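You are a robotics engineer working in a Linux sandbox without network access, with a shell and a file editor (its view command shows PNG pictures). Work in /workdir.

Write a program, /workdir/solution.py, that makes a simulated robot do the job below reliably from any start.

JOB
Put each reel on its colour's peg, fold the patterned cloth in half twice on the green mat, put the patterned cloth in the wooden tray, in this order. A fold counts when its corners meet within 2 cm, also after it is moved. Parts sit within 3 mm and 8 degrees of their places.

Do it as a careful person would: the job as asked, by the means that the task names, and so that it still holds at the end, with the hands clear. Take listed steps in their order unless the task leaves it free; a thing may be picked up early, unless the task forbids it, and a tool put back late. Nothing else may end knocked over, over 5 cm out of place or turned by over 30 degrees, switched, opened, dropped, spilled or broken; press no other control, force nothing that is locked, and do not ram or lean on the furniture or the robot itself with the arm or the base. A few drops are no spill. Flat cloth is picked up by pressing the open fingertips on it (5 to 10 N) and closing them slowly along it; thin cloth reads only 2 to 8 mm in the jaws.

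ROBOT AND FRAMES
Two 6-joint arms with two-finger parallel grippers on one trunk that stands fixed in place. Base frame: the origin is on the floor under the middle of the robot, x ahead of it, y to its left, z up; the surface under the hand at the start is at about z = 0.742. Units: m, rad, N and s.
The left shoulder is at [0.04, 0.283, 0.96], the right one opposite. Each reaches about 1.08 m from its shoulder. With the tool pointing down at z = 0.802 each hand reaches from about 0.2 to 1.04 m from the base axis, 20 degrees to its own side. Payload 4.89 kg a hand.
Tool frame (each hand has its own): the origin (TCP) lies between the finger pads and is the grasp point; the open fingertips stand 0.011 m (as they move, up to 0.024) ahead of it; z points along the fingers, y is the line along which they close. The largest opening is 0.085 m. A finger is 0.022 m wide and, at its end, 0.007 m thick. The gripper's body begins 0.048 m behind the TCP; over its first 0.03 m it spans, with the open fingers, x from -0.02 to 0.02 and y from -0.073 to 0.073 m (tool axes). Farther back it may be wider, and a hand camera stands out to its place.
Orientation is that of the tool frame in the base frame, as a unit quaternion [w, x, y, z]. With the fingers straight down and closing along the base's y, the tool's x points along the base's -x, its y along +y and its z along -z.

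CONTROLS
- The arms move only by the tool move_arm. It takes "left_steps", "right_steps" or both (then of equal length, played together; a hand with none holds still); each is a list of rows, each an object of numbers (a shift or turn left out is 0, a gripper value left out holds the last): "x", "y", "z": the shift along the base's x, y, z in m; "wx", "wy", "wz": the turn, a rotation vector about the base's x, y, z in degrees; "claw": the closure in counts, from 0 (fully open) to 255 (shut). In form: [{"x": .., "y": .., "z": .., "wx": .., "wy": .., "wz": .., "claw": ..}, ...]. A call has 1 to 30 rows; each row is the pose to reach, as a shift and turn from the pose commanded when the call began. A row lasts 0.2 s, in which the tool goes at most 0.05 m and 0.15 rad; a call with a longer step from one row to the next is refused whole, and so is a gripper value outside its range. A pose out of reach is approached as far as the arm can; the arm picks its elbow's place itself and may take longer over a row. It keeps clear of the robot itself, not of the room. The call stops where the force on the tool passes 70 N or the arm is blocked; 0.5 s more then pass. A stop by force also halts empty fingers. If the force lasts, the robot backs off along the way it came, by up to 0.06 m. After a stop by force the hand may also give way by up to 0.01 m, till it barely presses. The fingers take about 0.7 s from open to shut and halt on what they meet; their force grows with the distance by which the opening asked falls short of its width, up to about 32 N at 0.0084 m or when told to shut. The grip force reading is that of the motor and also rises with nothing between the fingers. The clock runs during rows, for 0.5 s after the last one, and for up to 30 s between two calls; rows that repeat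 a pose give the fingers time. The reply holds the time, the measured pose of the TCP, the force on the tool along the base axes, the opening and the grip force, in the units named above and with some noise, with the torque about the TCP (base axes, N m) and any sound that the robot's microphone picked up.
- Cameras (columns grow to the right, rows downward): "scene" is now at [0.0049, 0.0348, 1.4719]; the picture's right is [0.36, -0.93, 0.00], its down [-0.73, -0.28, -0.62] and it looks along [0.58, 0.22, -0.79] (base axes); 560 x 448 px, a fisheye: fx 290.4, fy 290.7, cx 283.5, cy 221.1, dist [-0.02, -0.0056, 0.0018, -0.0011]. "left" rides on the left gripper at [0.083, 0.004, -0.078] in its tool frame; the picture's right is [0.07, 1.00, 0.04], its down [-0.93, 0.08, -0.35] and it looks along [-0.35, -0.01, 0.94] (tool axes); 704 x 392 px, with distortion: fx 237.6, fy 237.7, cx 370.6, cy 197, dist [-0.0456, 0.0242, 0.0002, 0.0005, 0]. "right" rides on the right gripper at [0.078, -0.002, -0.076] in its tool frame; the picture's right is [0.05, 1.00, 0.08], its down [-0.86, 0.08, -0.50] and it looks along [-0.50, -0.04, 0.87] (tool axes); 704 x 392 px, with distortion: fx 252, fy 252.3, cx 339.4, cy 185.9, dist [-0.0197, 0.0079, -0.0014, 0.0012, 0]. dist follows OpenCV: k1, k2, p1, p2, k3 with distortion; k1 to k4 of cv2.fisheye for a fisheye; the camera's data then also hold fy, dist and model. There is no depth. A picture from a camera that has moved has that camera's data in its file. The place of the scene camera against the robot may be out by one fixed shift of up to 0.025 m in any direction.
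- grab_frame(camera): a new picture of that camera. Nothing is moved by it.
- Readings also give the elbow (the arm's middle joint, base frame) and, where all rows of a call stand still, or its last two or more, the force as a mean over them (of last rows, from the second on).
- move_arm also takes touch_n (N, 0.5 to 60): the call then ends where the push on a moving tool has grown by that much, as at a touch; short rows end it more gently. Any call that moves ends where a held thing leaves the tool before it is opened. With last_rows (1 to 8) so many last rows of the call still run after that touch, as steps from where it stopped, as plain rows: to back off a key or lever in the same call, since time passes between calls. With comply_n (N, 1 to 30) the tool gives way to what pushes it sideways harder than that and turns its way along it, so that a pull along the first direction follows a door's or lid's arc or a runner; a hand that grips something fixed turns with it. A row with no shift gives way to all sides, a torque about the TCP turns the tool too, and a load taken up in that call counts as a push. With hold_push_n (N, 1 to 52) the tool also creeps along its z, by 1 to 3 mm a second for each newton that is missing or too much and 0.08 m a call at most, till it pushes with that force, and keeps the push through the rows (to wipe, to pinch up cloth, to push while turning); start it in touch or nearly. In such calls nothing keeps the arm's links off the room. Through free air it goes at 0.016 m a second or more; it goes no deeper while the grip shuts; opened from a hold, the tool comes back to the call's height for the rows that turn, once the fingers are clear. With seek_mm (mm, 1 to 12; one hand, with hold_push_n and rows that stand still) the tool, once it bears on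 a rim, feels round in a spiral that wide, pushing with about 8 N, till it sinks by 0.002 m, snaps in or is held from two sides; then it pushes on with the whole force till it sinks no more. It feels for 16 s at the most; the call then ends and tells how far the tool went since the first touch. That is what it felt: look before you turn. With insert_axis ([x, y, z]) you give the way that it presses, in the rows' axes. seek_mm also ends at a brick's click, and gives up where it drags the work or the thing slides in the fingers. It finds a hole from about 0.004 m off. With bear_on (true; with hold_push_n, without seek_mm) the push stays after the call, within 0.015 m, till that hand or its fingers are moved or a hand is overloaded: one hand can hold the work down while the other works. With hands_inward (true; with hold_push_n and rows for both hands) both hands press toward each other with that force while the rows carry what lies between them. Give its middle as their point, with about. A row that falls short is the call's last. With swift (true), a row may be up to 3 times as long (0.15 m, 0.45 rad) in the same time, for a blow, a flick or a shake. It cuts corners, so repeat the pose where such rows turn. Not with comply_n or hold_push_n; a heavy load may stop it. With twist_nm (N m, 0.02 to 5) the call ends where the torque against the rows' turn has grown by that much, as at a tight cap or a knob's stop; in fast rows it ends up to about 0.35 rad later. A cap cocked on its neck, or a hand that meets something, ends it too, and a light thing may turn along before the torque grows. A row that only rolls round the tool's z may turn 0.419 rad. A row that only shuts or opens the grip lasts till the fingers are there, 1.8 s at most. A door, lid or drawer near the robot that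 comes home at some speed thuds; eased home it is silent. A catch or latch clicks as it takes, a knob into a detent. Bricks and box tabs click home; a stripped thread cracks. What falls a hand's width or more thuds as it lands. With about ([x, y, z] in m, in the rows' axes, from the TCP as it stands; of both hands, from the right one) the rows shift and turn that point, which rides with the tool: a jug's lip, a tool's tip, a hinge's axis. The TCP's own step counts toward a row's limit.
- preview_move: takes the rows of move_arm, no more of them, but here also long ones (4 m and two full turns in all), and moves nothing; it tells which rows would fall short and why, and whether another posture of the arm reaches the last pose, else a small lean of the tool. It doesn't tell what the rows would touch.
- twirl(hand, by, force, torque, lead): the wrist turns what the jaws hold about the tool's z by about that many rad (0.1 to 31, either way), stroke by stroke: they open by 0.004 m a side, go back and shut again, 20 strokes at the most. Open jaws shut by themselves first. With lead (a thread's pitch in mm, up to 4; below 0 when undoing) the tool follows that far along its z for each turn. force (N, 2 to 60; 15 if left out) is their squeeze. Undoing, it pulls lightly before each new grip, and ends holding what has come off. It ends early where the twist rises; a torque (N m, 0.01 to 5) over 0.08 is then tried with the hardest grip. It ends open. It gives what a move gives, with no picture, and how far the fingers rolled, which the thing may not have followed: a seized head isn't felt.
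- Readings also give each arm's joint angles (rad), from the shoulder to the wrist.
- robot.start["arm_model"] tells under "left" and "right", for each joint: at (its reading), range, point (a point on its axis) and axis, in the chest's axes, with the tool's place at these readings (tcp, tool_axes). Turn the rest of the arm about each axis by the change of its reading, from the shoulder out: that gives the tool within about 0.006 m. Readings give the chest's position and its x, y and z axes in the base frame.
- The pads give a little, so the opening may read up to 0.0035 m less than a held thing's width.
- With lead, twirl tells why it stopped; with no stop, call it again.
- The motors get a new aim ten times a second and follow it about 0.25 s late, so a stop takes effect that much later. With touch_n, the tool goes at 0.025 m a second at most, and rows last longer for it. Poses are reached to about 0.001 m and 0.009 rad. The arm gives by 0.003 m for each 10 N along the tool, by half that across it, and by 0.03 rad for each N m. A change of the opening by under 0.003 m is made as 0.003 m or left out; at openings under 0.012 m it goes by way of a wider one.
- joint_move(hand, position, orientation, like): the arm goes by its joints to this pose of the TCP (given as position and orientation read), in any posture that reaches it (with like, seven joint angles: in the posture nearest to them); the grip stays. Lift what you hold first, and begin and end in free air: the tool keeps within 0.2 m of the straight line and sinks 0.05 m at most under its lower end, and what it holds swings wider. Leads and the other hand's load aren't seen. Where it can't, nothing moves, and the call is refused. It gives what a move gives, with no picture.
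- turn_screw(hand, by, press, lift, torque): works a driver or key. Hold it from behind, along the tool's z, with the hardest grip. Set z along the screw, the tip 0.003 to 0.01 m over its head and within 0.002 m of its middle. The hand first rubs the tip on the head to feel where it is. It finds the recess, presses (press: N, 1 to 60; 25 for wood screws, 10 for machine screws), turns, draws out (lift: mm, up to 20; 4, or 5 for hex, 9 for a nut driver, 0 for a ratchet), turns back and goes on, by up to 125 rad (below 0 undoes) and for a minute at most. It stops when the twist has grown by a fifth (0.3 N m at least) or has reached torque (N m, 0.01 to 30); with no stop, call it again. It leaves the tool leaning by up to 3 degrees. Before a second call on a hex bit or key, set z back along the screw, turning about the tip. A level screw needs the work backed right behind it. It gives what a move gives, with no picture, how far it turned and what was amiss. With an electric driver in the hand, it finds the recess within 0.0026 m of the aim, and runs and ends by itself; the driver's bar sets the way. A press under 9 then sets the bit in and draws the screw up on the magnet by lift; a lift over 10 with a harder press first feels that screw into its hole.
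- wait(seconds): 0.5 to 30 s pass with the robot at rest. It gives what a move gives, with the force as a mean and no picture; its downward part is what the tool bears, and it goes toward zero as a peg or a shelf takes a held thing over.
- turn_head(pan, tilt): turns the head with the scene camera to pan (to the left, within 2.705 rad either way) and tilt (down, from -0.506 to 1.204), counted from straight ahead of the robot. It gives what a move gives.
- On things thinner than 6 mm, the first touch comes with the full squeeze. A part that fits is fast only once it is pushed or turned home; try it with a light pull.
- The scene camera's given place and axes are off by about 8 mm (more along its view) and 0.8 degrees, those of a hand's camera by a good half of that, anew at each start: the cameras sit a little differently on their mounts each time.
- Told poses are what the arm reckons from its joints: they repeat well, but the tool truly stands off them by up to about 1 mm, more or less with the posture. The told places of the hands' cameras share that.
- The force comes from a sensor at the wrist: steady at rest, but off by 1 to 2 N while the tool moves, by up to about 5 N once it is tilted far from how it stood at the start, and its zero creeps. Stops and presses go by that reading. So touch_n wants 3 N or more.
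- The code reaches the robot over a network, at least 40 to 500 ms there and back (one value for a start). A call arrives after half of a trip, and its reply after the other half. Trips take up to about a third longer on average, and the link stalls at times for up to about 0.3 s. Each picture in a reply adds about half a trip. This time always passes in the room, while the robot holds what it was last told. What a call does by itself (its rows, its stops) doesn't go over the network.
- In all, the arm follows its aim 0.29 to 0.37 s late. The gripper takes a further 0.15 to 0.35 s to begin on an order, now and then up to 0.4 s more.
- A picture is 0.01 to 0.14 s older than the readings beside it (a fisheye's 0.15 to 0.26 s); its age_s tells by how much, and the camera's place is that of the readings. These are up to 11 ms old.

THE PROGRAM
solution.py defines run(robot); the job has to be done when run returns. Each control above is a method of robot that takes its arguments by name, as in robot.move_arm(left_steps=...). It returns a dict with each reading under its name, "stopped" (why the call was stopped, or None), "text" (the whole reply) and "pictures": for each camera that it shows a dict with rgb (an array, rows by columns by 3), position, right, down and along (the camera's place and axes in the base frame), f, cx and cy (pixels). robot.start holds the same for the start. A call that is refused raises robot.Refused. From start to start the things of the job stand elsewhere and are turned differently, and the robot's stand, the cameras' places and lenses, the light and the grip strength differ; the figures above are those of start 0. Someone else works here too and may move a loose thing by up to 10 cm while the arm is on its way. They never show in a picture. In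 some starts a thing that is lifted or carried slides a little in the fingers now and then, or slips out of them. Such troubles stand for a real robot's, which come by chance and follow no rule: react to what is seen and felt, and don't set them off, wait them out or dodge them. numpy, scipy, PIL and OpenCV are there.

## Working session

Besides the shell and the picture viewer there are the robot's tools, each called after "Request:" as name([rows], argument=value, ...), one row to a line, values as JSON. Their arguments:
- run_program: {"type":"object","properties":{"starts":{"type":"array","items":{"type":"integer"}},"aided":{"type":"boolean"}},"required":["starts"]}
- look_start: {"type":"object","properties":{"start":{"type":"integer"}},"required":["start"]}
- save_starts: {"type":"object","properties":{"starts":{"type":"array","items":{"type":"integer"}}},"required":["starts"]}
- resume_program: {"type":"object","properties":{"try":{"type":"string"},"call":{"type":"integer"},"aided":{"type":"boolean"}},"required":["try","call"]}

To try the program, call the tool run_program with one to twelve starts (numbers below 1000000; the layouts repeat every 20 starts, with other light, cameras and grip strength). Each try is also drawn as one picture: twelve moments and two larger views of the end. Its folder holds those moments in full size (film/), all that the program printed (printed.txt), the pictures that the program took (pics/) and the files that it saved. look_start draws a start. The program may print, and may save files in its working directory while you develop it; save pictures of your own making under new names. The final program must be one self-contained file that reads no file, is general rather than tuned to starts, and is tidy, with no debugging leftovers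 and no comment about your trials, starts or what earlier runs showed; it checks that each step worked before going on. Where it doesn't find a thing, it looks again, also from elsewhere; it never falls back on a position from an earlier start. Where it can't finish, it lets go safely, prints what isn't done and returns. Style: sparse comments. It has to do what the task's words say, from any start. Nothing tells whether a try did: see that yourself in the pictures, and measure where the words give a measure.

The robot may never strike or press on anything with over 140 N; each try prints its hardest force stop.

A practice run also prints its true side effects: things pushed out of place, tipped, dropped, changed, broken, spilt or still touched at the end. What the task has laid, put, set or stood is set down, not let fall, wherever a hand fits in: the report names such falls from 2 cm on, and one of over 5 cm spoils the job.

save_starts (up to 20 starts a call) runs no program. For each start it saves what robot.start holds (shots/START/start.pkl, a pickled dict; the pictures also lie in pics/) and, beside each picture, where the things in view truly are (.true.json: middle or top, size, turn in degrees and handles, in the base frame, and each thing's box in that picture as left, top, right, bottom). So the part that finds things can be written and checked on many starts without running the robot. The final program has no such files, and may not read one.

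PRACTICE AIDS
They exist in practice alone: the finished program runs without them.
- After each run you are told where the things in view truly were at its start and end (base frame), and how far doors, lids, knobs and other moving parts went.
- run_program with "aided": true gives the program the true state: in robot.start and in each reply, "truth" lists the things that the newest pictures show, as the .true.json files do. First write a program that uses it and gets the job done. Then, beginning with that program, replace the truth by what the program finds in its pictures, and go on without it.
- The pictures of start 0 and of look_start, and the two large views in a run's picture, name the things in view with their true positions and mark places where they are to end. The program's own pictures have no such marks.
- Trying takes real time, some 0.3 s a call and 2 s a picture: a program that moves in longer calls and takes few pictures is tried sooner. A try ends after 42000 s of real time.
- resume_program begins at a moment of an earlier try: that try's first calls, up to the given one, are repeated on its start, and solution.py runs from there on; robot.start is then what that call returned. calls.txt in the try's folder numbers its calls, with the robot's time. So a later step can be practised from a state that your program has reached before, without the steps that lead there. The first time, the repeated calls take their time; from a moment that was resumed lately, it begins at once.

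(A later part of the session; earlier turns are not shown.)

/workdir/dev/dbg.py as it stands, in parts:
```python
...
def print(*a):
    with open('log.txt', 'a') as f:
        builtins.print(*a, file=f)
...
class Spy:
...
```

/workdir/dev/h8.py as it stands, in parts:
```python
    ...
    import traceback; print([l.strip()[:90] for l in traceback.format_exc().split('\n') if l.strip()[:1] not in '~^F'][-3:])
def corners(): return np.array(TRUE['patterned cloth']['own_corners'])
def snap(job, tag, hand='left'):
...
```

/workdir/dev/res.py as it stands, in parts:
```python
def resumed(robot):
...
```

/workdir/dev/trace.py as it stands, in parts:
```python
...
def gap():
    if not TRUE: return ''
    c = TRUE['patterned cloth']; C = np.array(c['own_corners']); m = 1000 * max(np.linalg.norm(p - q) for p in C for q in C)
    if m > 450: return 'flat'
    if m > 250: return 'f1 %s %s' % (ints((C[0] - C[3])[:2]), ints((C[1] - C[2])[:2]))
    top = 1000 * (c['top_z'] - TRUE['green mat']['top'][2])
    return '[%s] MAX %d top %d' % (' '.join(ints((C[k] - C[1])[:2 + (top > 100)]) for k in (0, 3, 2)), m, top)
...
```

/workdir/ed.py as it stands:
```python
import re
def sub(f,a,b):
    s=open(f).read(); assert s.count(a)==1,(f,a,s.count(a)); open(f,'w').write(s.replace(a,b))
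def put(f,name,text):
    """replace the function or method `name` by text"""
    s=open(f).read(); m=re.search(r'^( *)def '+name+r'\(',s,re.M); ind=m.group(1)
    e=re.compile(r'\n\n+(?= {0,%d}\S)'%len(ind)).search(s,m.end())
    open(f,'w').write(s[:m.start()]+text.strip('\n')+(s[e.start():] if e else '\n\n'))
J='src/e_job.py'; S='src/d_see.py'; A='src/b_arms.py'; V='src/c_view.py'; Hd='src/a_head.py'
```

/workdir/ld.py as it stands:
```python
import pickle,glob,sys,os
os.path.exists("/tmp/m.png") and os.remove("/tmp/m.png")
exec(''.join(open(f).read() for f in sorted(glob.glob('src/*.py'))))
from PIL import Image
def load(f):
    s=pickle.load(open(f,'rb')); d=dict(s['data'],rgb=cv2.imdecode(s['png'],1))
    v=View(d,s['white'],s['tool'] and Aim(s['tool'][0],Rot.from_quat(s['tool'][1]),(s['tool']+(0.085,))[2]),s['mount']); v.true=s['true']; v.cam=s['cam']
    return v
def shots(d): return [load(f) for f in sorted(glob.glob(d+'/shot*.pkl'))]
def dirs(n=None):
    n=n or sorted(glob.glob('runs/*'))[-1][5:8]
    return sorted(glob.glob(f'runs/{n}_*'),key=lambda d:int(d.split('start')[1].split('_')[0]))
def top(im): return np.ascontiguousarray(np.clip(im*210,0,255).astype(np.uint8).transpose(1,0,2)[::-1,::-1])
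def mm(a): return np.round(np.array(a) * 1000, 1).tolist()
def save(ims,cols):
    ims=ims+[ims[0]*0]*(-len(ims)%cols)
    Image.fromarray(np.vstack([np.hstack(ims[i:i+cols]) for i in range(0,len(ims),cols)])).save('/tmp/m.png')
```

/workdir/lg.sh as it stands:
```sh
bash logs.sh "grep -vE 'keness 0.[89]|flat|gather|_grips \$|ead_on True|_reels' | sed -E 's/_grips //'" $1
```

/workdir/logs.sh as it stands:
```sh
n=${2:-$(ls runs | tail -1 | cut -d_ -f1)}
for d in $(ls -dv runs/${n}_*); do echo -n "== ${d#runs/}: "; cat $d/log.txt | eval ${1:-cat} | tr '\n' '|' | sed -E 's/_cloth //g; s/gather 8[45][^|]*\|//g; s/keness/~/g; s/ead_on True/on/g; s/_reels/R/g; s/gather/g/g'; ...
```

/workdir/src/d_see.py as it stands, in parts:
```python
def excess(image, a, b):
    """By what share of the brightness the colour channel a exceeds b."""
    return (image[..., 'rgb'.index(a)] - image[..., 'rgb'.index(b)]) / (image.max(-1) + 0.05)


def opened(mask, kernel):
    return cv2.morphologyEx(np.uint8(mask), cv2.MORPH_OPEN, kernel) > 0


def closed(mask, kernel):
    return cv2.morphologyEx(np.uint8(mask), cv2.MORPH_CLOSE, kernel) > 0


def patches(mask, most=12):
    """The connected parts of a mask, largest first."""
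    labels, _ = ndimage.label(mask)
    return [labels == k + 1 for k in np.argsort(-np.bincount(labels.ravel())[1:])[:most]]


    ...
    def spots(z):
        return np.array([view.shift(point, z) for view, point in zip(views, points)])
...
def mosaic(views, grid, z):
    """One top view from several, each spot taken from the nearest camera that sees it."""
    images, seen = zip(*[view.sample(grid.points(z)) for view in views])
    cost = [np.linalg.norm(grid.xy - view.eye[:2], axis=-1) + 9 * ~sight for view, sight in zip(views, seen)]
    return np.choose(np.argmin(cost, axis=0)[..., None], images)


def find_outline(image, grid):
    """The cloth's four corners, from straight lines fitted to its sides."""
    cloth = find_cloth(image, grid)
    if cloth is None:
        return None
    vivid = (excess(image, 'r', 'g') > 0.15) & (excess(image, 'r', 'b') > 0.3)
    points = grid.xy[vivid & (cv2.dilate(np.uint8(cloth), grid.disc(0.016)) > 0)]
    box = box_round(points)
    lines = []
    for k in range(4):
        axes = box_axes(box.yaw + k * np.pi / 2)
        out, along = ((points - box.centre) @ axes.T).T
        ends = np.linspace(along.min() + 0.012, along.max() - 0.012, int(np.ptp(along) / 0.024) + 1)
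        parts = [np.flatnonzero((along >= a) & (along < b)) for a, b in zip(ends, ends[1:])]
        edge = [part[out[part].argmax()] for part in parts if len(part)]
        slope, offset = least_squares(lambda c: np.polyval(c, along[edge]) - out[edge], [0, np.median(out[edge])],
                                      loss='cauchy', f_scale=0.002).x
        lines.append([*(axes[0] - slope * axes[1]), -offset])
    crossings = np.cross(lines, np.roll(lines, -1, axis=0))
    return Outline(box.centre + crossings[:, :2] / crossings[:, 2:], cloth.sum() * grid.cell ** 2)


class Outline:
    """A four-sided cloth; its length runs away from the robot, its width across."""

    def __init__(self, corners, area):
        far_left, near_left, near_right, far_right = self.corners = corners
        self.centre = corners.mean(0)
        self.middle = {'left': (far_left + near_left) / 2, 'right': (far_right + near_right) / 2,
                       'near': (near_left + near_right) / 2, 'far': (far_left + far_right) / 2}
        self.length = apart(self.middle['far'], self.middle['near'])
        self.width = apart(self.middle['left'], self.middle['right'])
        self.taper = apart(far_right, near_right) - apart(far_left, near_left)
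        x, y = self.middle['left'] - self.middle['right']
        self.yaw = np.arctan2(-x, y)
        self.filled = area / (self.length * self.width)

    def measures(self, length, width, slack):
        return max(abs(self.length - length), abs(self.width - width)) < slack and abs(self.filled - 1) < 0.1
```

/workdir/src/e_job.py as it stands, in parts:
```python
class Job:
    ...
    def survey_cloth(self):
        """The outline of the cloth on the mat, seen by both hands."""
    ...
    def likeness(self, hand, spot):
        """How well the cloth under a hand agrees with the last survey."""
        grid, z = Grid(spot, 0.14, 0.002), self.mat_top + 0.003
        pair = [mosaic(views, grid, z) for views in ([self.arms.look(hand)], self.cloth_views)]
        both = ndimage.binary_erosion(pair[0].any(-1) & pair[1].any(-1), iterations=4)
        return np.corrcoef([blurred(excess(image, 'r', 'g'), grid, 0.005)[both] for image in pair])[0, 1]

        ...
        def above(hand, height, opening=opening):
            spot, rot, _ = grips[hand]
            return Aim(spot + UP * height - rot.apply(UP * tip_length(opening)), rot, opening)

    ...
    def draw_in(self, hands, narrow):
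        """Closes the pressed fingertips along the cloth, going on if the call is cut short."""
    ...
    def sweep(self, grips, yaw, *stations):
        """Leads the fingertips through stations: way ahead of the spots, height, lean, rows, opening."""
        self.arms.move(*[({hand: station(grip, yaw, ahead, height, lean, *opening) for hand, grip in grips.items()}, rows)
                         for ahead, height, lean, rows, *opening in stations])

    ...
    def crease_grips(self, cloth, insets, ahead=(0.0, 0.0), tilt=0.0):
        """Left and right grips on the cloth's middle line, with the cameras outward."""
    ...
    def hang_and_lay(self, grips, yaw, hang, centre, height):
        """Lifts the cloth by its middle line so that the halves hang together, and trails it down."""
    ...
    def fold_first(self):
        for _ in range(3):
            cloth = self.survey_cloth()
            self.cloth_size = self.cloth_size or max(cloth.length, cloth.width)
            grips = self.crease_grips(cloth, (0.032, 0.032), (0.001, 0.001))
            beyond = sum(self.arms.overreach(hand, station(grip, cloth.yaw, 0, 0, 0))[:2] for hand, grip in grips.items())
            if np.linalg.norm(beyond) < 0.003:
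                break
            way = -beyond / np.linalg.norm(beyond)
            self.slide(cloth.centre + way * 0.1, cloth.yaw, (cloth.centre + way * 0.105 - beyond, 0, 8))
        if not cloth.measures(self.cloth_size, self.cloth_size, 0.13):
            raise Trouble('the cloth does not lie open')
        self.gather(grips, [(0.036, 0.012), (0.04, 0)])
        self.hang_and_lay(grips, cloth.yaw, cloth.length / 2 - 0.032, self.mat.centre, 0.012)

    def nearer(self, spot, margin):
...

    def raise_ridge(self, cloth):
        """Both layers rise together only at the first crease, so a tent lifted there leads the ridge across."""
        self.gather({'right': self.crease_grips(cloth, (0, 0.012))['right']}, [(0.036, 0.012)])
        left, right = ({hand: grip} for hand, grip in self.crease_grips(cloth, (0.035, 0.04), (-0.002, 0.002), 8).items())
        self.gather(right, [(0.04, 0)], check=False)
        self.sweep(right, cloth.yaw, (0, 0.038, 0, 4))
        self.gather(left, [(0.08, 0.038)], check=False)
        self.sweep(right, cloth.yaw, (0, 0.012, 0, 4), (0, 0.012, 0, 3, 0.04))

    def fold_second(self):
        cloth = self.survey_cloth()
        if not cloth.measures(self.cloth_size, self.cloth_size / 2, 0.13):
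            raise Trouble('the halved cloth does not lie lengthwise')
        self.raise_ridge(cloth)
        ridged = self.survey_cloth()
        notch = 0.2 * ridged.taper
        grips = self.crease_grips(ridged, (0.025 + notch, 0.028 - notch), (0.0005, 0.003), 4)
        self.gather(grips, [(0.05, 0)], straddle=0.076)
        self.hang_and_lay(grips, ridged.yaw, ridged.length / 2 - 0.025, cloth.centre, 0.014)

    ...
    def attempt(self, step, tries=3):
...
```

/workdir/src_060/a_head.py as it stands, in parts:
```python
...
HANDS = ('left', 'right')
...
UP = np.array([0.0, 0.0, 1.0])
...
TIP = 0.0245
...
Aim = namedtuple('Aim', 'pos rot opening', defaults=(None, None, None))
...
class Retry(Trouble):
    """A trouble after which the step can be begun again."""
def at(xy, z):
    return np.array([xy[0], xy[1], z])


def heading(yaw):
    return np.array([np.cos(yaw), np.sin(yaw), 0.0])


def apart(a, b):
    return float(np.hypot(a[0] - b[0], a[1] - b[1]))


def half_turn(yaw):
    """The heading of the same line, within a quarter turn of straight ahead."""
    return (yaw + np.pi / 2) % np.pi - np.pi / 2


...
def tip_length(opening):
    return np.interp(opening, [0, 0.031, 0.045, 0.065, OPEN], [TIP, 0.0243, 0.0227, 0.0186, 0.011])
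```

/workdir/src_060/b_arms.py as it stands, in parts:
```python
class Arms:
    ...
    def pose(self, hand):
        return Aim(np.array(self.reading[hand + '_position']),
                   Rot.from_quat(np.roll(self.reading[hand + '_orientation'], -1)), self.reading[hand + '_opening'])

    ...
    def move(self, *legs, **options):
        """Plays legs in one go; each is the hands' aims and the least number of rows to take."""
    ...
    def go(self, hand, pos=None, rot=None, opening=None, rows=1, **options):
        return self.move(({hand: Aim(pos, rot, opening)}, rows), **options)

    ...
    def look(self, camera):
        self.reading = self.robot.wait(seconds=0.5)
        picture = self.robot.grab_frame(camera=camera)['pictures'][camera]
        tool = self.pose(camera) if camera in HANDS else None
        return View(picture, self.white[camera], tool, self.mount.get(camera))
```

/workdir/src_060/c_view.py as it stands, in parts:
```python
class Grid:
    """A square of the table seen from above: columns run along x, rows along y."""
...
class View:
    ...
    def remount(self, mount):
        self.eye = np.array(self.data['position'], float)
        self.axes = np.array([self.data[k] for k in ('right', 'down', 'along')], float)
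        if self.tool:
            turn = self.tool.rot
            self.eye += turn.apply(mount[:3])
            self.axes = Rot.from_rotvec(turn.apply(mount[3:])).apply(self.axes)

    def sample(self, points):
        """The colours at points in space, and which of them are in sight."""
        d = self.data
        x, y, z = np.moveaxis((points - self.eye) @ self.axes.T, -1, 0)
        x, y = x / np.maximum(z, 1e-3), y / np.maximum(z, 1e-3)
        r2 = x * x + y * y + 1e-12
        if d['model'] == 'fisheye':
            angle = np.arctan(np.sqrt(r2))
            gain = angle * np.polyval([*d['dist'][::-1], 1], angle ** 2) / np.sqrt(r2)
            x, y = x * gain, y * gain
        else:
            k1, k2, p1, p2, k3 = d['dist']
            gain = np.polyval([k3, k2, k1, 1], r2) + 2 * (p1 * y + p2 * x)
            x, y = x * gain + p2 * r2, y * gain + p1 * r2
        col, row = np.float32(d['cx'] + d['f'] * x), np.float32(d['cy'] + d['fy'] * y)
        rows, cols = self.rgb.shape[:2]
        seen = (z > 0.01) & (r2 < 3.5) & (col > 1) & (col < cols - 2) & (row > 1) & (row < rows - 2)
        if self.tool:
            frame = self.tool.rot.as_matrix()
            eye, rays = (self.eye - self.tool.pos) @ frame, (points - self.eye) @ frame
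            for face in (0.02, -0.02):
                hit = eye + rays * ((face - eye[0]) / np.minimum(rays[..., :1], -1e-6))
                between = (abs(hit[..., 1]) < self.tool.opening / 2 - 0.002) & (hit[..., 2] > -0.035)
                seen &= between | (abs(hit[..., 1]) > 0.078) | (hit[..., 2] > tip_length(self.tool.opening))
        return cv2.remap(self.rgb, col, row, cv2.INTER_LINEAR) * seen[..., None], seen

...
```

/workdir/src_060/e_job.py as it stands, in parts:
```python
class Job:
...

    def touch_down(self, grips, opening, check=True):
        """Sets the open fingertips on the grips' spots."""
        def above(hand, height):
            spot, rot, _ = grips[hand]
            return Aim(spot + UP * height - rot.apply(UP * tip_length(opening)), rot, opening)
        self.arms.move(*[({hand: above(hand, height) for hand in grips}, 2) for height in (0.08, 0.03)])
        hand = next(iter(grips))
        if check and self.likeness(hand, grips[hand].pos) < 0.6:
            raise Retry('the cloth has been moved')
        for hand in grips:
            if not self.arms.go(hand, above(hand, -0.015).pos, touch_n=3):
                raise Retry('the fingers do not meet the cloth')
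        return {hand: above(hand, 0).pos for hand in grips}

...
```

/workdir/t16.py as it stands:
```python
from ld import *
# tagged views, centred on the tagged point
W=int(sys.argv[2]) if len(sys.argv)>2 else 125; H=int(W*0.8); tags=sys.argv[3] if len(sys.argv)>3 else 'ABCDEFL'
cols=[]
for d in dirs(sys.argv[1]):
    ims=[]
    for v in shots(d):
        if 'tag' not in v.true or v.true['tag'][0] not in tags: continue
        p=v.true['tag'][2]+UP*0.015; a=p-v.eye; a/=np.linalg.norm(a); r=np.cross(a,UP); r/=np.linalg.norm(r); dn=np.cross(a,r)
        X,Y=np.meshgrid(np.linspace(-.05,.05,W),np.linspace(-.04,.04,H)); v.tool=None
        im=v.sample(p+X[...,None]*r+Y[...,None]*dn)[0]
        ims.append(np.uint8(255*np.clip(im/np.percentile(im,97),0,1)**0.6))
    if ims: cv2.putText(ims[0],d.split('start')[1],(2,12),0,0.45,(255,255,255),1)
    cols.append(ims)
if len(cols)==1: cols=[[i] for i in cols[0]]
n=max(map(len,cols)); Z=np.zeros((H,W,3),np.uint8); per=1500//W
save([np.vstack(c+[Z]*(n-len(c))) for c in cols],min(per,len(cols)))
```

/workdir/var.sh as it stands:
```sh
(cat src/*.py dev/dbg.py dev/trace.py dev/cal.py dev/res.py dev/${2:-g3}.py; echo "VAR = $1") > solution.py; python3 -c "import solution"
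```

```bash
cd /workdir && bash lg.sh | sed -E 's/: [^|]*\|[^|]*\|/ /'; python3 t16.py 062 187
```

```text
== 062_start1011 165,303,177,301 0.97 f1 1,-4 4,-5|G [238,3 238,4 -3,5] MAX 241 top 46 1.7/2.3|H -5,-6,5/124|L [6,3 1,7 9,8] MAX 12|161,180,176,148 0.96 [4,3 0,8 10,8] MAX 12 top 22|142,171,179,176 0.94 [-2,4 -7,1 -6,11] MAX 12 top 21|urn_up 84.8/1.7|END [1,8 -7,2 -8,7] MAX 10 top 25|
== 062_start1100 166,296,180,304 0.96 f1 -1,9 3,7|G f1 -3,10 6,8 2.4/2.4|H -3,0,5/124|L [7,-1 9,-12 9,-7] MAX 15|178,175,171,156 0.96 [4,-1 7,-11 8,-7] MAX 13 top 27|152,178,171,176 0.95 [1,4 12,5 8,7] MAX 13 top 26|urn_up 85.2/2.0|END [-4,-5 6,-7 7,2] MAX 13 top 27|
== 062_start1103 175,277,186,318 0.94 f1 -3,7 -2,-3|G [232,11 232,4 3,5] MAX 232 top 56 2.5/2.5|H -2,3,-1/117|L [17,-13 19,-22 4,1] MAX 29|193,183,171,148 0.94 [17,-15 18,-23 4,0] MAX 29 top 20|149,193,175,170 0.93 [19,10 27,9 0,3] MAX 28 top 18|urn_up 85.0/1.4|END [12,3 27,4 0,2] MAX 27 top 23|
== 062_start1205 173,316,178,303 0.97 f1 3,-3 4,-1|G [242,4 238,6 -3,2] MAX 245 top 41 2.7/2.7|H -6,-9,6/125|L [-1,7 -3,8 8,1] MAX 13|181,180,172,149 0.93 [-4,6 -6,8 7,1] MAX 14 top 22|147,180,175,174 0.94 [-6,-4 -7,-6 -1,8] MAX 15 top 22|urn_up 85.3/2.0|END [-15,-10 -11,-9 0,5] MAX 21 top 25|
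== 062_start1209 175,287,174,290 0.97 f1 2,1 3,1|G [213,-3 209,-4 -4,-1] MAX 217 top 60 2.5/2.5|H 1,0,4/111|L [3,19 2,16 8,-3] MAX 22|197,173,170,161 0.95 [3,18 2,16 8,-3] MAX 21 top 24|157,194,162,174 0.94 [-19,4 -16,3 3,7] MAX 22 top 24|urn_up 85.3/2.0|END [-12,13 -14,7 5,8] MAX 19 top 29|
== 062_start1220 173,302,181,285 0.97 f1 1,-2 -1,-4|G f1 1,0 2,-5 2.2/2.2|H -1,0,6/123|L [10,4 9,4 11,-2] MAX 11|183,169,174,150 0.96 [10,4 8,4 12,-2] MAX 12 top 16|145,181,168,175 0.95 [-4,9 -4,8 2,12] MAX 12 top 15|urn_up 85.1/2.2|END [-4,6 -7,2 -1,7] MAX 7 top 18|
== 062_start1232 179,275,181,317 0.95 f1 1,4 0,2|G [201,-18 202,-23 -1,-1] MAX 204 top 63 2.1/2.4|H 5,5,6/103|L [21,-10 22,-16 16,-8] MAX 27|180,176,175,148 0.95 [20,-10 21,-16 15,-8] MAX 26 top 19|145,189,169,173 0.94 [15,15 21,15 12,12] MAX 25 top 20|urn_up 85.2/1.5|END [13,10 20,9 10,6] MAX 21 top 23|
== 062_start1235 174,286,174,301 0.96 f1 5,-1 1,1|G [219,-27 216,-27 -6,0] MAX 226 top 58 2.4/2.4|H 6,7,6/111|L [18,-3 17,-5 10,-5] MAX 18|180,177,172,158 0.96 [19,-4 16,-4 10,-5] MAX 19 top 19|153,178,170,175 0.94 [9,18 8,15 7,9] MAX 20 top 19|urn_up 84.8/1.9|END [3,11 5,9 3,3] MAX 11 top 21|
```

View /tmp/m.png

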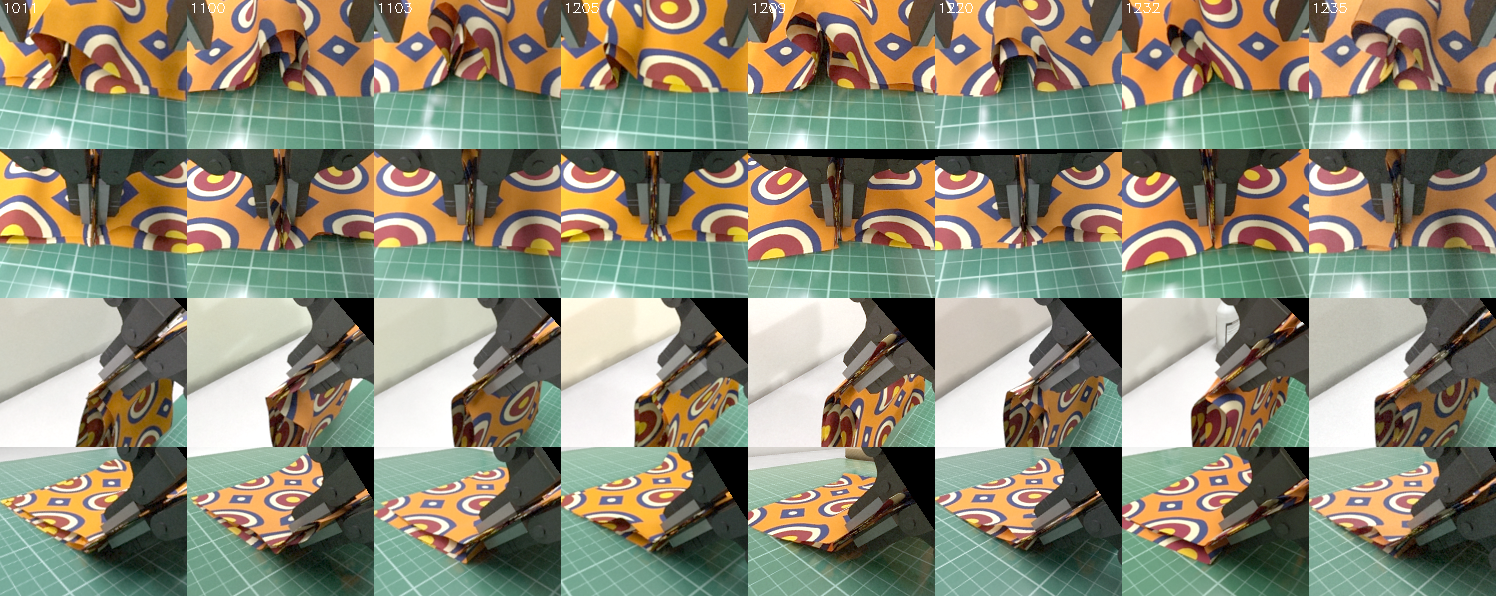

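```bash
cd /workdir && cat > t18.py <<'EOF'
from ld import *
rows=[]
for d in dirs(sys.argv[1]):
    if d.split('start')[1] not in sys.argv[2:]: continue
    V=shots(d); K={v.true['tag'][0]:i for i,v in enumerate(V) if 'tag' in v.true}
    def tv(vs):
        c=vs[0].true['patterned cloth']; p=c.get('centre') or c['middle']; z=vs[0].true['green mat']['top'][2]+0.002
        g=Grid(p,0.18,0.001); im=cv2.resize(top(mosaic(vs,g,z)),(300,300))
        for n,q in enumerate(c['own_corners']): cv2.putText(im,str(n),(int(150-(q[1]-p[1])/0.36*300)-3,int(150-(q[0]-p[0])/0.36*300)+3),0,0.35,(255,255,255),1)
        return im
    k=K['L']
    rows.append(np.hstack([tv(V[k-2:k]),tv([V[K['A']]]),cv2.resize(V[K['B']].data['rgb'][:,166:558],(300,300)),tv([V[K['C']]]),tv(V[K['C']+1:K['C']+3])]))
save(rows,1)
EOF
python3 t18.py 062 1103 1209 1232
```

```text
(no output)
```

View /tmp/m.png

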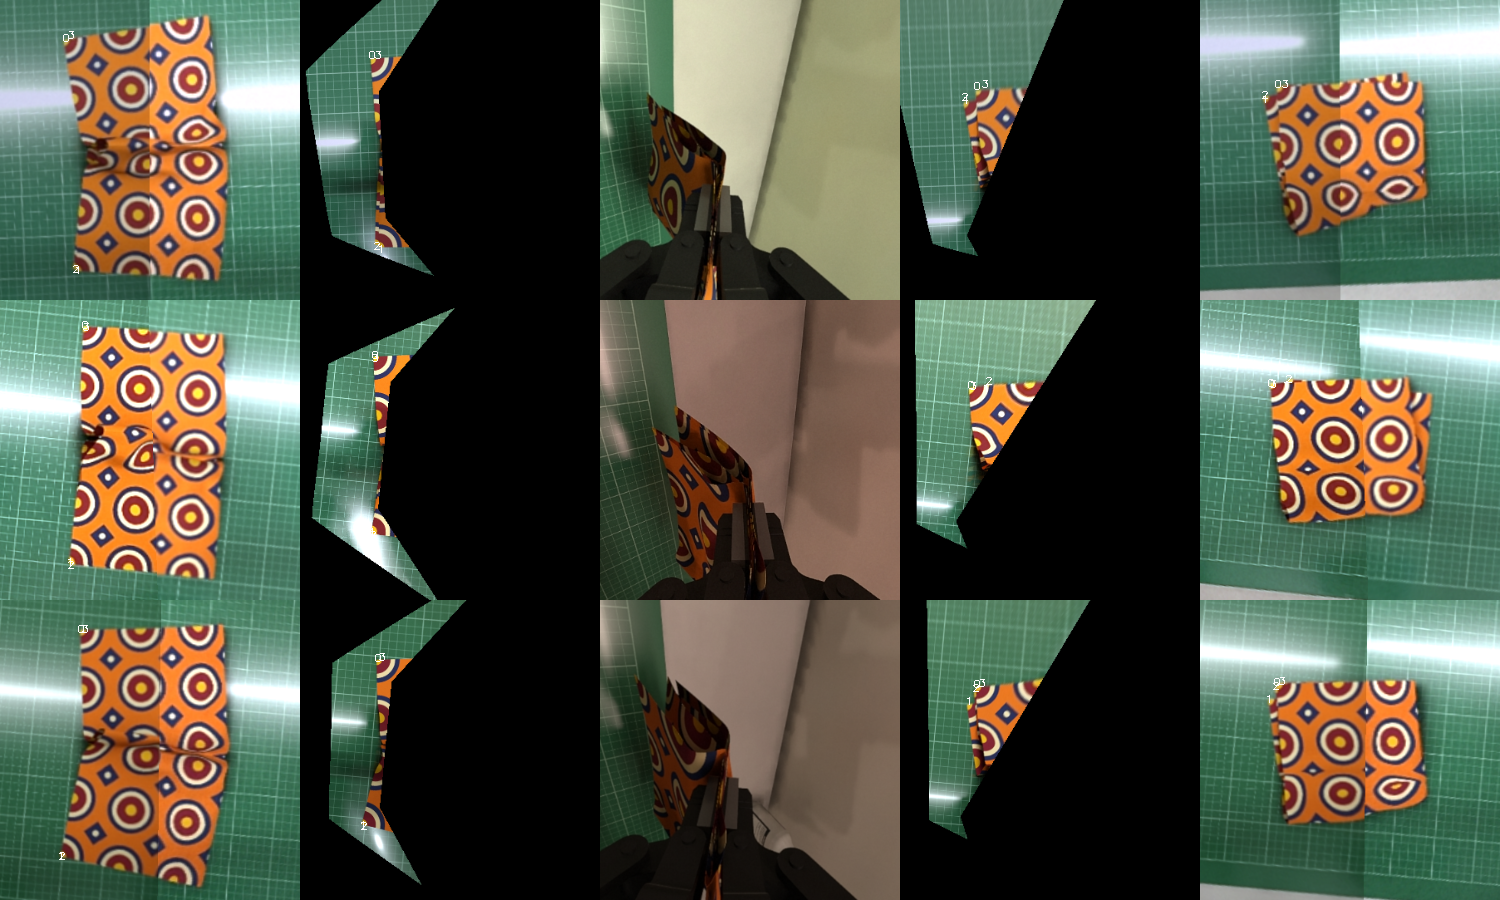

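```bash
cd /workdir && ls -t dev | head -12 | tr '\n' ' '; for f in h4 h5 h6; do echo "--- $f"; grep -vE "^(def fail|    import traceback)" dev/$f.py | cut -c1-170 | head -32; done; bash lg.sh 055 | sed -E 's/: [^|]*\|[^|]*\|/ /' | cut -c1-150
```

```text
h8.py h7.py h6r.py h6.py h5.py h4.py h3.py h2.py watch.py cal.py h1.py g5.py --- h4

def watch(job, edge, yaw):
    arms = job.arms
    rot = down(yaw - np.pi / 2, 60, yaw - np.pi / 2)
    pos = at(edge, job.mat_top + 0.08) + heading(yaw + np.pi / 2) * 0.045
    arms.move(({'left': Aim(pos + UP * 0.05, rot, OPEN)}, 1), ({'left': Aim(pos, rot)}, 2))


def seed(job, seeds, tag):
    arms = job.arms
    cloth = job.survey_cloth(); yaw = cloth.yaw
    watch(job, cloth.middle['left'], yaw)
    for inset, strokes in seeds:
        g = {'right': job.crease_grips(cloth, (0, inset))['right']}
        job.gather(g, strokes, False)
        TRUE['tag'] = (tag, inset, at(cloth.middle['left'], job.mat_top)); arms.look('left'); del TRUE['tag']
    return cloth, job.survey_cloth()

def flatten(job, ridged):
    u = heading(ridged.yaw)[:2]; spot = ridged.middle['near'] + u * 0.05
    job.slide(spot, ridged.yaw + np.pi / 2, (spot - u * (job.cloth_size - ridged.length + 0.03), 0, 8))
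    cloth = job.survey_cloth()
    job.slide(cloth.centre, cloth.yaw, (job.nearer(job.mat.centre, 0), job.mat.yaw - cloth.yaw, 8))

S = [(0.036, 0.012)]
VARS = dict(B=[(0.012, S), (0.075, [(0.04, 0.012)])], C=[(0.045, S), (0.045, [(0.04, 0.012)])], A=[(0.012, S), (0.05, S), (0.088, S)])
def run(robot):
    job = Job(Spy(robot))
    try:
        for step in (job.get_bearings, job.fold_first, job.turn_half): job.attempt(step)
        for tag, seeds in VARS.items():
            print(tag); cloth, ridged = seed(job, seeds, tag)
--- h5

def watch(job, edge, yaw):
    arms = job.arms
    rot = down(yaw - np.pi / 2, 60, yaw - np.pi / 2)
    pos = at(edge, job.mat_top + 0.08) + heading(yaw + np.pi / 2) * 0.045
    arms.move(({'left': Aim(pos + UP * 0.05, rot, OPEN)}, 1), ({'left': Aim(pos, rot)}, 2))


def run(robot):
    job = resumed(robot); arms = job.arms
    try:
        for x, lean, way in VAR:
            cloth = job.survey_cloth(); yaw = cloth.yaw
            edge = cloth.middle['left'] + heading(yaw)[:2] * x
            watch(job, edge + heading(yaw + np.pi / 2)[:2] * 0.06, yaw)
            def see():
                TRUE['tag'] = ('A', 0, at(edge, job.mat_top)); arms.look('left'); del TRUE['tag']
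            push = yaw - np.pi / 2
            g = {'right': Aim(at(edge, job.mat_top), down(yaw))}; wide = way[0][3]
            job.sweep(g, push, rear_tip(-0.01, 0.1, lean, 1, wide), rear_tip(-0.01, 0.008, lean, 3, wide))
            hover = arms.aim['right'].pos
            arms.go('right', hover - UP * 0.02, rows=8, touch_n=3)
            level = arms.pose('right').pos[2] - hover[2] + 0.008 - 0.0007
            for a, rise, rows, o in way:
                job.sweep(g, push, rear_tip(a, level + rise, lean, rows, o)); see(); print(arms.reading['right_wrist_force'][2])
            job.sweep(g, push, (a, 0.03, lean, 3)); see(); print('up', ops(job))
            job.sweep(g, push, (a, 0.008, lean, 3), (a, 0.008, lean, 3, 0.03), (a, 0.06, lean, 3)); see()
    except Exception:
        import traceback; print([l.strip()[:90] for l in traceback.format_exc().split('\n') if l.strip()[:1] not in '~^F'][-3:])
--- h6

def watch(job, edge, yaw):
    arms = job.arms
    rot = down(yaw - np.pi / 2, 60, yaw - np.pi / 2)
    pos = at(edge, job.mat_top + 0.08) + heading(yaw + np.pi / 2) * 0.045
    arms.move(({'left': Aim(pos + UP * 0.05, rot, OPEN)}, 1), ({'left': Aim(pos, rot)}, 2))


_station = station
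def station(grip, yaw, ahead, height, lean, opening=None):
    aim = _station(grip, yaw, ahead, height, lean, opening)
    return aim._replace(pos=aim.pos - aim.rot.apply(UP * (grip.opening or 0)))

def wide_gather(job, grips, wide):
    job.touch_down(grips, wide, False)
    openings = [None] * 4 + list(np.arange(wide, 0.055, -0.004)[1:]) + [0.05, 0.04, 0.027, 0.013] + [0] * 5
    job.arms.move(*[(dict.fromkeys(grips, Aim(opening=o)), 1) for o in openings], hold_push_n=6)

def fold2(job, inset=0.04, lift=0.03, wide=0.07):
    arms = job.arms
    cloth = job.survey_cloth(); yaw = cloth.yaw
    def see(tag):
        TRUE['tag'] = (tag, 0, at(cloth.middle['left'], job.mat_top)); arms.look('left'); del TRUE['tag']
    watch(job, cloth.middle['left'], yaw)
    job.gather({'right': job.crease_grips(cloth, (0, 0.012))['right']}, [(0.036, 0.012)], False)
    right = {'right': job.crease_grips(cloth, (0, inset), (0, 0.002), 6)['right']}
    job.gather(right, [(0.04, 0)], False); see('A')
    job.sweep(right, yaw, (0, lift, 0, 4)); see('A')
    view = job.look_from('left', cloth.middle['left'] + (0, 0.06), 0.25, down(-np.pi / 2))
    grid = Grid(cloth.centre, 0.3, 0.0015)
    ridged = find_outline(mosaic([view], grid, job.mat_top + 0.003), grid)
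    C = np.array(TRUE['patterned cloth']['own_corners'])
== 055_start1007 178,357,182,354 0.98 f1 -2,3 -2,-5|178,341,183,303 0.97 f1 -2,4 -2,-6|180,336,180,314 0.97 f1 -2,4 -3,-6|C|177,338,180,313 0.98 f1 -1
== 055_start1016 178,362,176,353 0.97 f1 -4,6 -3,-6|183,338,174,300 0.96 f1 -2,6 -4,-7|177,340,175,311 0.97 f1 -2,5 -4,-6|C|176,340,180,310 0.97 f1 -1
== 055_start1100 175,356,177,356 0.97 f1 2,5 4,9|175,335,180,314 0.97 f1 4,3 3,7|176,335,178,319 0.97 f1 4,3 3,7|C|176,335,179,318 0.97 f1 5,3 3,7|178
== 055_start1103 178,359,175,356 0.97 f1 2,1 3,4|175,338,181,309 0.96 f1 3,0 3,4|177,343,178,316 0.97 f1 3,1 2,3|C|176,343,179,315 0.96 f1 3,1 3,3|198
== 055_start1104 175,357,177,357 0.97 f1 0,5 0,2|177,332,178,309 0.97 f1 0,3 0,0|174,332,178,319 0.98 f1 0,3 0,0|C|173,331,179,320 0.98 f1 0,4 0,-1|18
== 055_start1118 176,360,177,355 0.97 f1 -3,6 -2,-4|174,339,182,304 0.97 f1 -3,4 -1,-4|174,337,178,338 0.97 f1 -2,4 -1,-3|C|175,339,177,312 0.98 f1 -1
== 055_start1201 173,359,180,357 0.97 f1 4,-4 4,2|171,337,183,313 0.97 f1 4,-4 4,2|171,339,178,316 0.98 f1 5,-5 4,1|C|172,339,178,317 0.97 f1 6,-4 4,2
== 055_start1202 176,359,178,359 0.97 f1 2,4 3,6|175,334,182,309 0.96 f1 2,4 2,5|178,351,179,321 0.96 f1 2,3 2,5|C|178,351,178,321 0.96 f1 2,3 2,5|183
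== 055_start1205 178,359,181,357 0.97 f1 1,-2 2,-1|179,337,180,311 0.96 f1 1,-3 2,-1|178,338,178,316 0.97 f1 2,-2 2,-1|C|178,338,178,316 0.97 f1 2,-2 
== 055_start1208 175,357,179,359 0.97 f1 0,2 0,-1|176,333,178,314 0.97 f1 1,1 1,-1|176,336,178,320 0.97 f1 1,0 0,-2|C|175,336,178,321 0.97 f1 1,1 1,-2
== 055_start1212 175,358,181,357 0.97 f1 0,-1 0,-3|170,329,183,306 0.96 f1 0,-1 -1,-4|177,350,178,318 0.96 f1 0,-1 0,-4|C|170,351,188,317 0.96 f1 0,-1
== 055_start1214 175,357,180,356 0.98 f1 -2,4 -2,-3|177,334,177,304 0.97 f1 -2,4 -1,-4|174,335,179,313 1.01 f1 -2,4 -1,-4|C|172,335,180,313 0.98 f1 -2
```

```bash
cd /workdir && sed -n 33,60p dev/h6.py | cut -c1-190; for r in 053 054 056 057 059; do bash lg.sh $r | cut -c1-420; done
```

```text
    length = apart(*ridged.corners[:2]); print('L', ints([length, apart(C[0], C[1])]), 'err', ints(ridged.middle['left'] - C.mean(0)[:2]), 'moved', ints(ridged.middle['left'] - cloth.middle[
    ridged.yaw = yaw
    left = {'left': job.crease_grips(ridged, (0.025, 0), (0.0005, 0), 6)['left']}
    wide_gather(job, left, wide)
    offset = (job.cloth_size - length + wide - 0.064) / 2
    job.hang_and_lay(dict(left, right=right['right']._replace(opening=offset)), yaw, (length - wide) / 2 + 0.002, cloth.centre, 0.014)
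    job.survey_cloth()

def run(robot):
    job = Job(Spy(robot))
    try:
        for step in (job.get_bearings, job.fold_first, job.turn_half): job.attempt(step)
        fold2(job)
    except Exception:
        import traceback; print([l.strip()[:90] for l in traceback.format_exc().split('\n') if l.strip()[:1] not in '~^F'][-3:])
== 053_start1103: 177,354,174,358 0.97 f1 -1,8 0,4|0.01 333,335|0.02 330,333|0.03 326,329|0.04 316,320|0.05 307,309|0.03 319,322|0.005 334,337|
== 054_start1103: 176,354,174,358 0.97 f1 -1,8 0,4|0.012 357,357|0.04 348,346|0.068 322,320|0.096 290,288|0.124 253,250|   REACH ['right hand out of reach, approached as far as the arm can: row 1 (row 1: joint 3 at its end (1 is at the shoulder); short by 0.012 m and 0.0 rad)'] [-0.286, 0.812, 0.0, 1.543, 1.95, 0.579, -2.04] [0.565, 1.429, 0.0, 0.073, 1.504, 1.569, -1.038]|['self.arms.move(*[({hand: above(hand, heigh
== 056_start1011: 170,356,181,357 0.97 f1 1,4 1,2|3.6|4.5|5.8|up 85.3/1.7|174,348,170,357 0.94 f1 -2,7 3,4|3.3|0.5|1.7|up 85.3/0.0|174,349,174,356 0.94 f1 1,5 3,3|3.5|0.7|4.7|up 85.3/1.7|
== 057_start1103: 176,354,174,358 0.97 f1 -1,8 0,4|L 334,329 err 0,28 moved 2,-14|176,176,170,166 0.93 [5,-2 8,-14 13,-6] MAX 16 top 28|
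== 059_start1103: 176,354,174,358 0.97 f1 -1,8 0,4|182,256,186,313 0.92 f1 1,6 -1,1|err -2,-3|185,167,168,153 0.95 [6,4 10,-6 5,-3] MAX 11 top 26|151,178,158,173 0.94 [0,8 10,8 5,4] MAX 12 top 27|urn_up 85.3/1.4|END [-2,8 7,5 4,4] MAX 9 top 25|
```

```bash
cd /workdir && cat > /tmp/e.py <<'EOF'
from ed import *
sub(S,'''class Outline:
''','''def find_ends(view, spot, yaw):
    """How far the cloth reaches ahead of a spot and behind it, or None."""
    along, across = np.meshgrid(np.arange(-0.22, 0.22, 0.0005), np.arange(-0.008, 0.009, 0.001))
    image, seen = view.sample(spot + along[..., None] * heading(yaw) + across[..., None] * heading(yaw + np.pi / 2))
    dyed = cloth_dye(image) | (excess(image, 'b', 'g') > 0.15)
    cloth = patches(closed(dyed.mean(0, keepdims=True) > 0.2, np.ones((1, 31))) | ~seen.all(0) & (abs(along) < 0.1), 1)
    if not cloth or not seen[:, ndimage.binary_dilation(cloth[0][0]) & ~cloth[0][0]].all():
        return None
    return along[0, cloth[0][0]][[-1, 0]]


class Outline:
''')
sub(S,'''def find_outline(image, grid):''','''def cloth_dye(image):
    return (excess(image, 'r', 'g') > 0.15) & (excess(image, 'r', 'b') > 0.3)


def find_outline(image, grid):''')
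sub(S,'''    vivid = (excess(image, 'r', 'g') > 0.15) & (excess(image, 'r', 'b') > 0.3)
    points = grid.xy[vivid & (''','''    points = grid.xy[cloth_dye(image) & (''')
EOF
PYTHONPATH=. python3 /tmp/e.py; cat > t19.py <<'EOF'
from ld import *
ims=[]
for d in dirs(sys.argv[1]):
    for v in shots(d):
        if v.true.get('tag',' ')[0]!='A': continue
        z=v.true['green mat']['top'][2]+0.003; tip=at(v.tool.pos+v.tool.rot.apply(UP*TIP),z)
        y=v.tool.rot.apply([0,1,0]); yaw=half_turn(np.arctan2(y[1],y[0])); C=np.array(v.true['patterned cloth']['own_corners'])
        e=find_ends(v,tip,yaw); print(d,None if e is None else mm(e), mm((C[[0,3,1,2]]-tip)@heading(yaw)), mm((C[[0,3,1,2]]-tip)@heading(yaw+np.pi/2)))
        ims.append(cv2.resize(v.data['rgb'],None,fx=.5,fy=.5))
save(ims,4)
EOF
python3 t19.py 062
```

```text
runs/062_start1011 None [116.8, 116.8, -121.2, -124.2] [26.6, 27.6, 21.9, 26.9]
runs/062_start1100 [121.0, -123.0] [124.7, 126.9, -122.3, -128.9] [24.5, 14.3, 22.1, 14.6]
runs/062_start1103 None [119.6, 119.3, -112.6, -109.3] [27.3, 20.3, 29.2, 34.0]
runs/062_start1205 [118.0, -122.0] [118.9, 114.9, -122.9, -126.0] [25.0, 26.9, 15.8, 17.8]
runs/062_start1209 None [107.2, 103.3, -105.2, -109.0] [43.4, 42.0, 26.2, 24.8]
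runs/062_start1220 None [126.5, 125.5, -122.1, -124.6] [20.0, 19.9, 16.2, 21.0]
runs/062_start1232 None [102.2, 103.6, -99.6, -100.5] [40.9, 36.0, 39.7, 38.6]
runs/062_start1235 None [118.7, 115.7, -102.0, -107.9] [32.8, 32.4, 31.8, 31.0]
```

View /tmp/m.png

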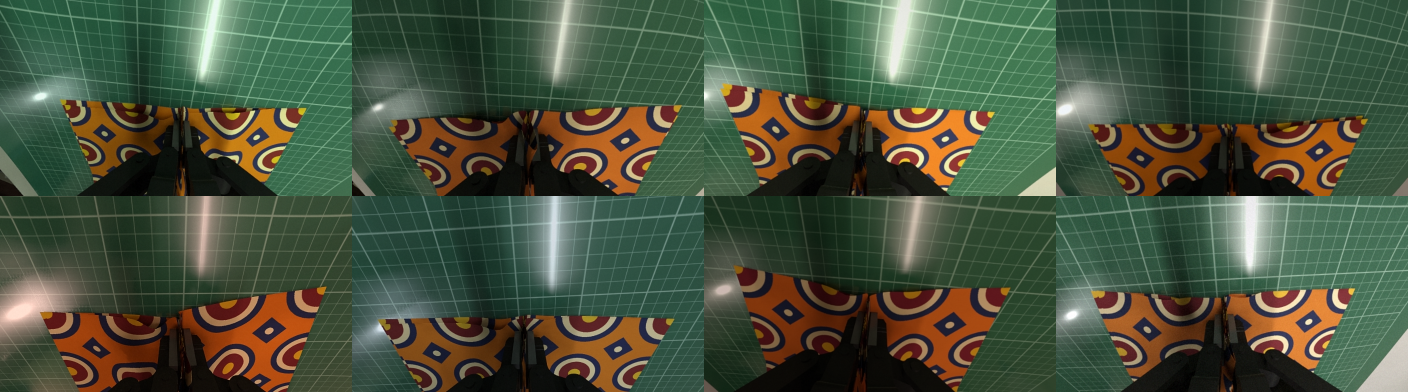

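```bash
cd /workdir && cp src_060/e_job.py src/e_job.py && cat > /tmp/e.py <<'EOF'
from ed import *
sub(S,"""        self.taper = apart(far_right, near_right) - apart(far_left, near_left)
""","")
sub(V,"def sample(self, points):","def sample(self, points, hide_hand=True):")
sub(V,"""        if self.tool:
            frame""","""        if self.tool and hide_hand:
            frame""")
put(S,'find_ends','''
def find_ends(view, spot, yaw, limit):
    """How far the cloth reaches ahead of a spot and behind it."""
    along, across = np.meshgrid(np.arange(0, limit, 0.0005), np.linspace(-0.012, 0.012, 25))
    strip = along[..., None] * heading(yaw) + across[..., None] * heading(yaw + np.pi / 2)
    ends = []
    for way in (1, -1):
        image = view.sample(spot + way * strip, hide_hand=False)[0]
        dyed = opened(cloth_dye(image) | (excess(image, 'b', 'g') > 0.15), np.ones((3, 5)))
        ends.append(np.median((along * dyed).max(1)))
    return ends
''')
put(J,'touch_down','''
    def touch_down(self, grips, opening, check=True):
        """Sets the open fingertips on the grips' spots."""
        self.arms.move(*[({hand: above(grip, height, opening) for hand, grip in grips.items()}, 2)
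                         for height in (0.08, 0.03)])
        hand = next(iter(grips))
        if check and self.likeness(hand, grips[hand].pos) < 0.6:
            raise Retry('the cloth has been moved')
        for hand, grip in grips.items():
            if not self.arms.go(hand, above(grip, -0.015, opening).pos, touch_n=3):
                raise Retry('the fingers do not meet the cloth')
''')
put(J,'gather','''
    def gather(self, grips, wide, narrow, check=True):
        """Presses the fingertips on the cloth and draws it into a ridge."""
        self.touch_down(grips, wide, check)
        self.draw_in(grips, narrow)

    def straddle(self, grips, opening):
        """Eases the fingertips off the cloth and opens them over the grips' spots."""
        arms = self.arms
        raised = {hand: Aim(arms.pose(hand).pos + UP * 0.006) for hand in grips}
        over = {hand: Aim(at(above(grip, 0, opening).pos, raised[hand].pos[2]), grip.rot, opening)
                for hand, grip in grips.items()}
        arms.move((raised, 2), (dict.fromkeys(grips, Aim(opening=opening)), 2), (over, 2))

    def pinch(self, grips, yaw, opening):
        """Shuts each hand on the ridge midway between the cloth's ends; gives the length left to hang."""
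        for remaining in (2, 1, 0):
            ends = {hand: find_ends(self.arms.look(hand), grip.pos + UP * 0.002, yaw, self.cloth_size / 2)
                    for hand, grip in grips.items()}
            shifts = {hand: (ahead - behind) / 2 for hand, (ahead, behind) in ends.items()
                      if abs(ahead - behind) > 0.005 or self.arms.pose(hand).opening > 0.008}
            if not (shifts and remaining):
                return np.mean(list(ends.values()))
            most = max(map(abs, shifts.values()))
            if most > 0.025:
                raise Retry('the ridge is not in the middle of the cloth')
            grips.update({hand: Aim(grips[hand].pos + heading(yaw) * shift, grips[hand].rot)
                          for hand, shift in shifts.items()})
            self.straddle({hand: grips[hand] for hand in shifts}, max(opening, 0.016 + 2 * most))
            self.draw_in(shifts, 0)
            opening = 0
''')
sub(J,"""        self.gather(grips, [(0.036, 0.012), (0.04, 0)])
        self.hang_and_lay(grips, cloth.yaw, cloth.length / 2 - 0.032, self.mat.centre, 0.012)
""","""        self.gather(grips, 0.036, 0.012)
        hang = self.pinch(grips, cloth.yaw, 0.04)
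        self.hang_and_lay(grips, cloth.yaw, hang, self.mat.centre, 0.012)
""")
put(J,'raise_ridge','''
    def raise_ridge(self, cloth):
        """Both layers rise together only at the first crease, so a tent lifted there leads the ridge across."""
        seed = {'right': self.crease_grips(cloth, (0, 0.012))['right']}
        self.gather(seed, 0.036, 0.012)
        self.straddle(seed, 0.04)
        left, right = ({hand: grip} for hand, grip in self.crease_grips(cloth, (0.033, 0.04), (-0.002, 0.002), 8).items())
        self.gather(right, 0.04, 0, check=False)
        self.sweep(right, cloth.yaw, (0, 0.038, 0, 4))
        self.gather(left, 0.076, 0.038, check=False)
        self.sweep(right, cloth.yaw, (0, 0.012, 0, 4), (0, 0.012, 0, 3, 0.04))
        right = {'right': self.crease_grips(cloth, (0, 0.03), tilt=8)['right']}
        self.sweep(right, cloth.yaw, (0, 0.012, 0, 2), (0, 0.006, 0, 2))
        self.draw_in(HANDS, 0.012)
        return {**left, **right}
''')
sub(J,"""        self.raise_ridge(cloth)
        ridged = self.survey_cloth()
        grips = self.crease_grips(ridged, (0.025, 0.028), (0.0005, 0.003), 4)
        self.gather(grips, [(0.055, 0)])
        self.hang_and_lay(grips, ridged.yaw, ridged.length / 2 - 0.025, cloth.centre, 0.014)
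""","""        grips = self.raise_ridge(cloth)
        hang = self.pinch(grips, cloth.yaw, 0.026)
        self.hang_and_lay(grips, cloth.yaw, hang, cloth.centre, 0.014)
""")
sub(J,'''def station(grip''','''def above(grip, height, opening):
    return Aim(grip.pos + UP * height - grip.rot.apply(UP * tip_length(opening)), grip.rot, opening)


def station(grip''')
EOF
PYTHONPATH=. python3 /tmp/e.py; sed -i 's/find_ends(v,tip,yaw)/find_ends(v,tip-UP*0.001,yaw,0.18)/' t19.py; python3 t19.py 062
cat > dev/h9.py <<'EOF'

def fail():
    import traceback; print([l.strip()[:90] for l in traceback.format_exc().split('\n') if l.strip()[:1] not in '~^F'][-3:])
_ends = find_ends; ENDS = []
def find_ends(view, *a):
    e = _ends(view, *a); ENDS.append('%d%+d' % (500 * sum(e), round(1000 * (e[0] - e[1]))))
    if len(ENDS) == 2: print('e', *ENDS); ENDS.clear()
    return e
def run(robot):
    job = Job(Spy(robot)) if robot.start['t'] < 1 else resumed(robot)
    steps = (job.get_bearings, job.fold_first, job.turn_half) if robot.start['t'] < 1 else ()
    try:
        for step in steps + (job.fold_second, job.turn_quarter, job.trail_into_tray, job.check_tray): job.attempt(step)
        print('END', gap())
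    except Exception: fail()
EOF
bash var.sh 0 h9
```

```text
runs/062_start1011 [115.5, 119.5] [116.8, 116.8, -121.2, -124.2] [26.6, 27.6, 21.9, 26.9]
runs/062_start1100 [121.5, 124.5] [124.7, 126.9, -122.3, -128.9] [24.5, 14.3, 22.1, 14.6]
runs/062_start1103 [117.0, 112.0] [119.6, 119.3, -112.6, -109.3] [27.3, 20.3, 29.2, 34.0]
runs/062_start1205 [119.0, 123.0] [118.9, 114.9, -122.9, -126.0] [25.0, 26.9, 15.8, 17.8]
runs/062_start1209 [110.5, 107.5] [107.2, 103.3, -105.2, -109.0] [43.4, 42.0, 26.2, 24.8]
runs/062_start1220 [123.5, 120.5] [126.5, 125.5, -122.1, -124.6] [20.0, 19.9, 16.2, 21.0]
runs/062_start1232 [105.0, 103.5] [102.2, 103.6, -99.6, -100.5] [40.9, 36.0, 39.7, 38.6]
runs/062_start1235 [120.0, 108.5] [118.7, 115.7, -102.0, -107.9] [32.8, 32.4, 31.8, 31.0]
```

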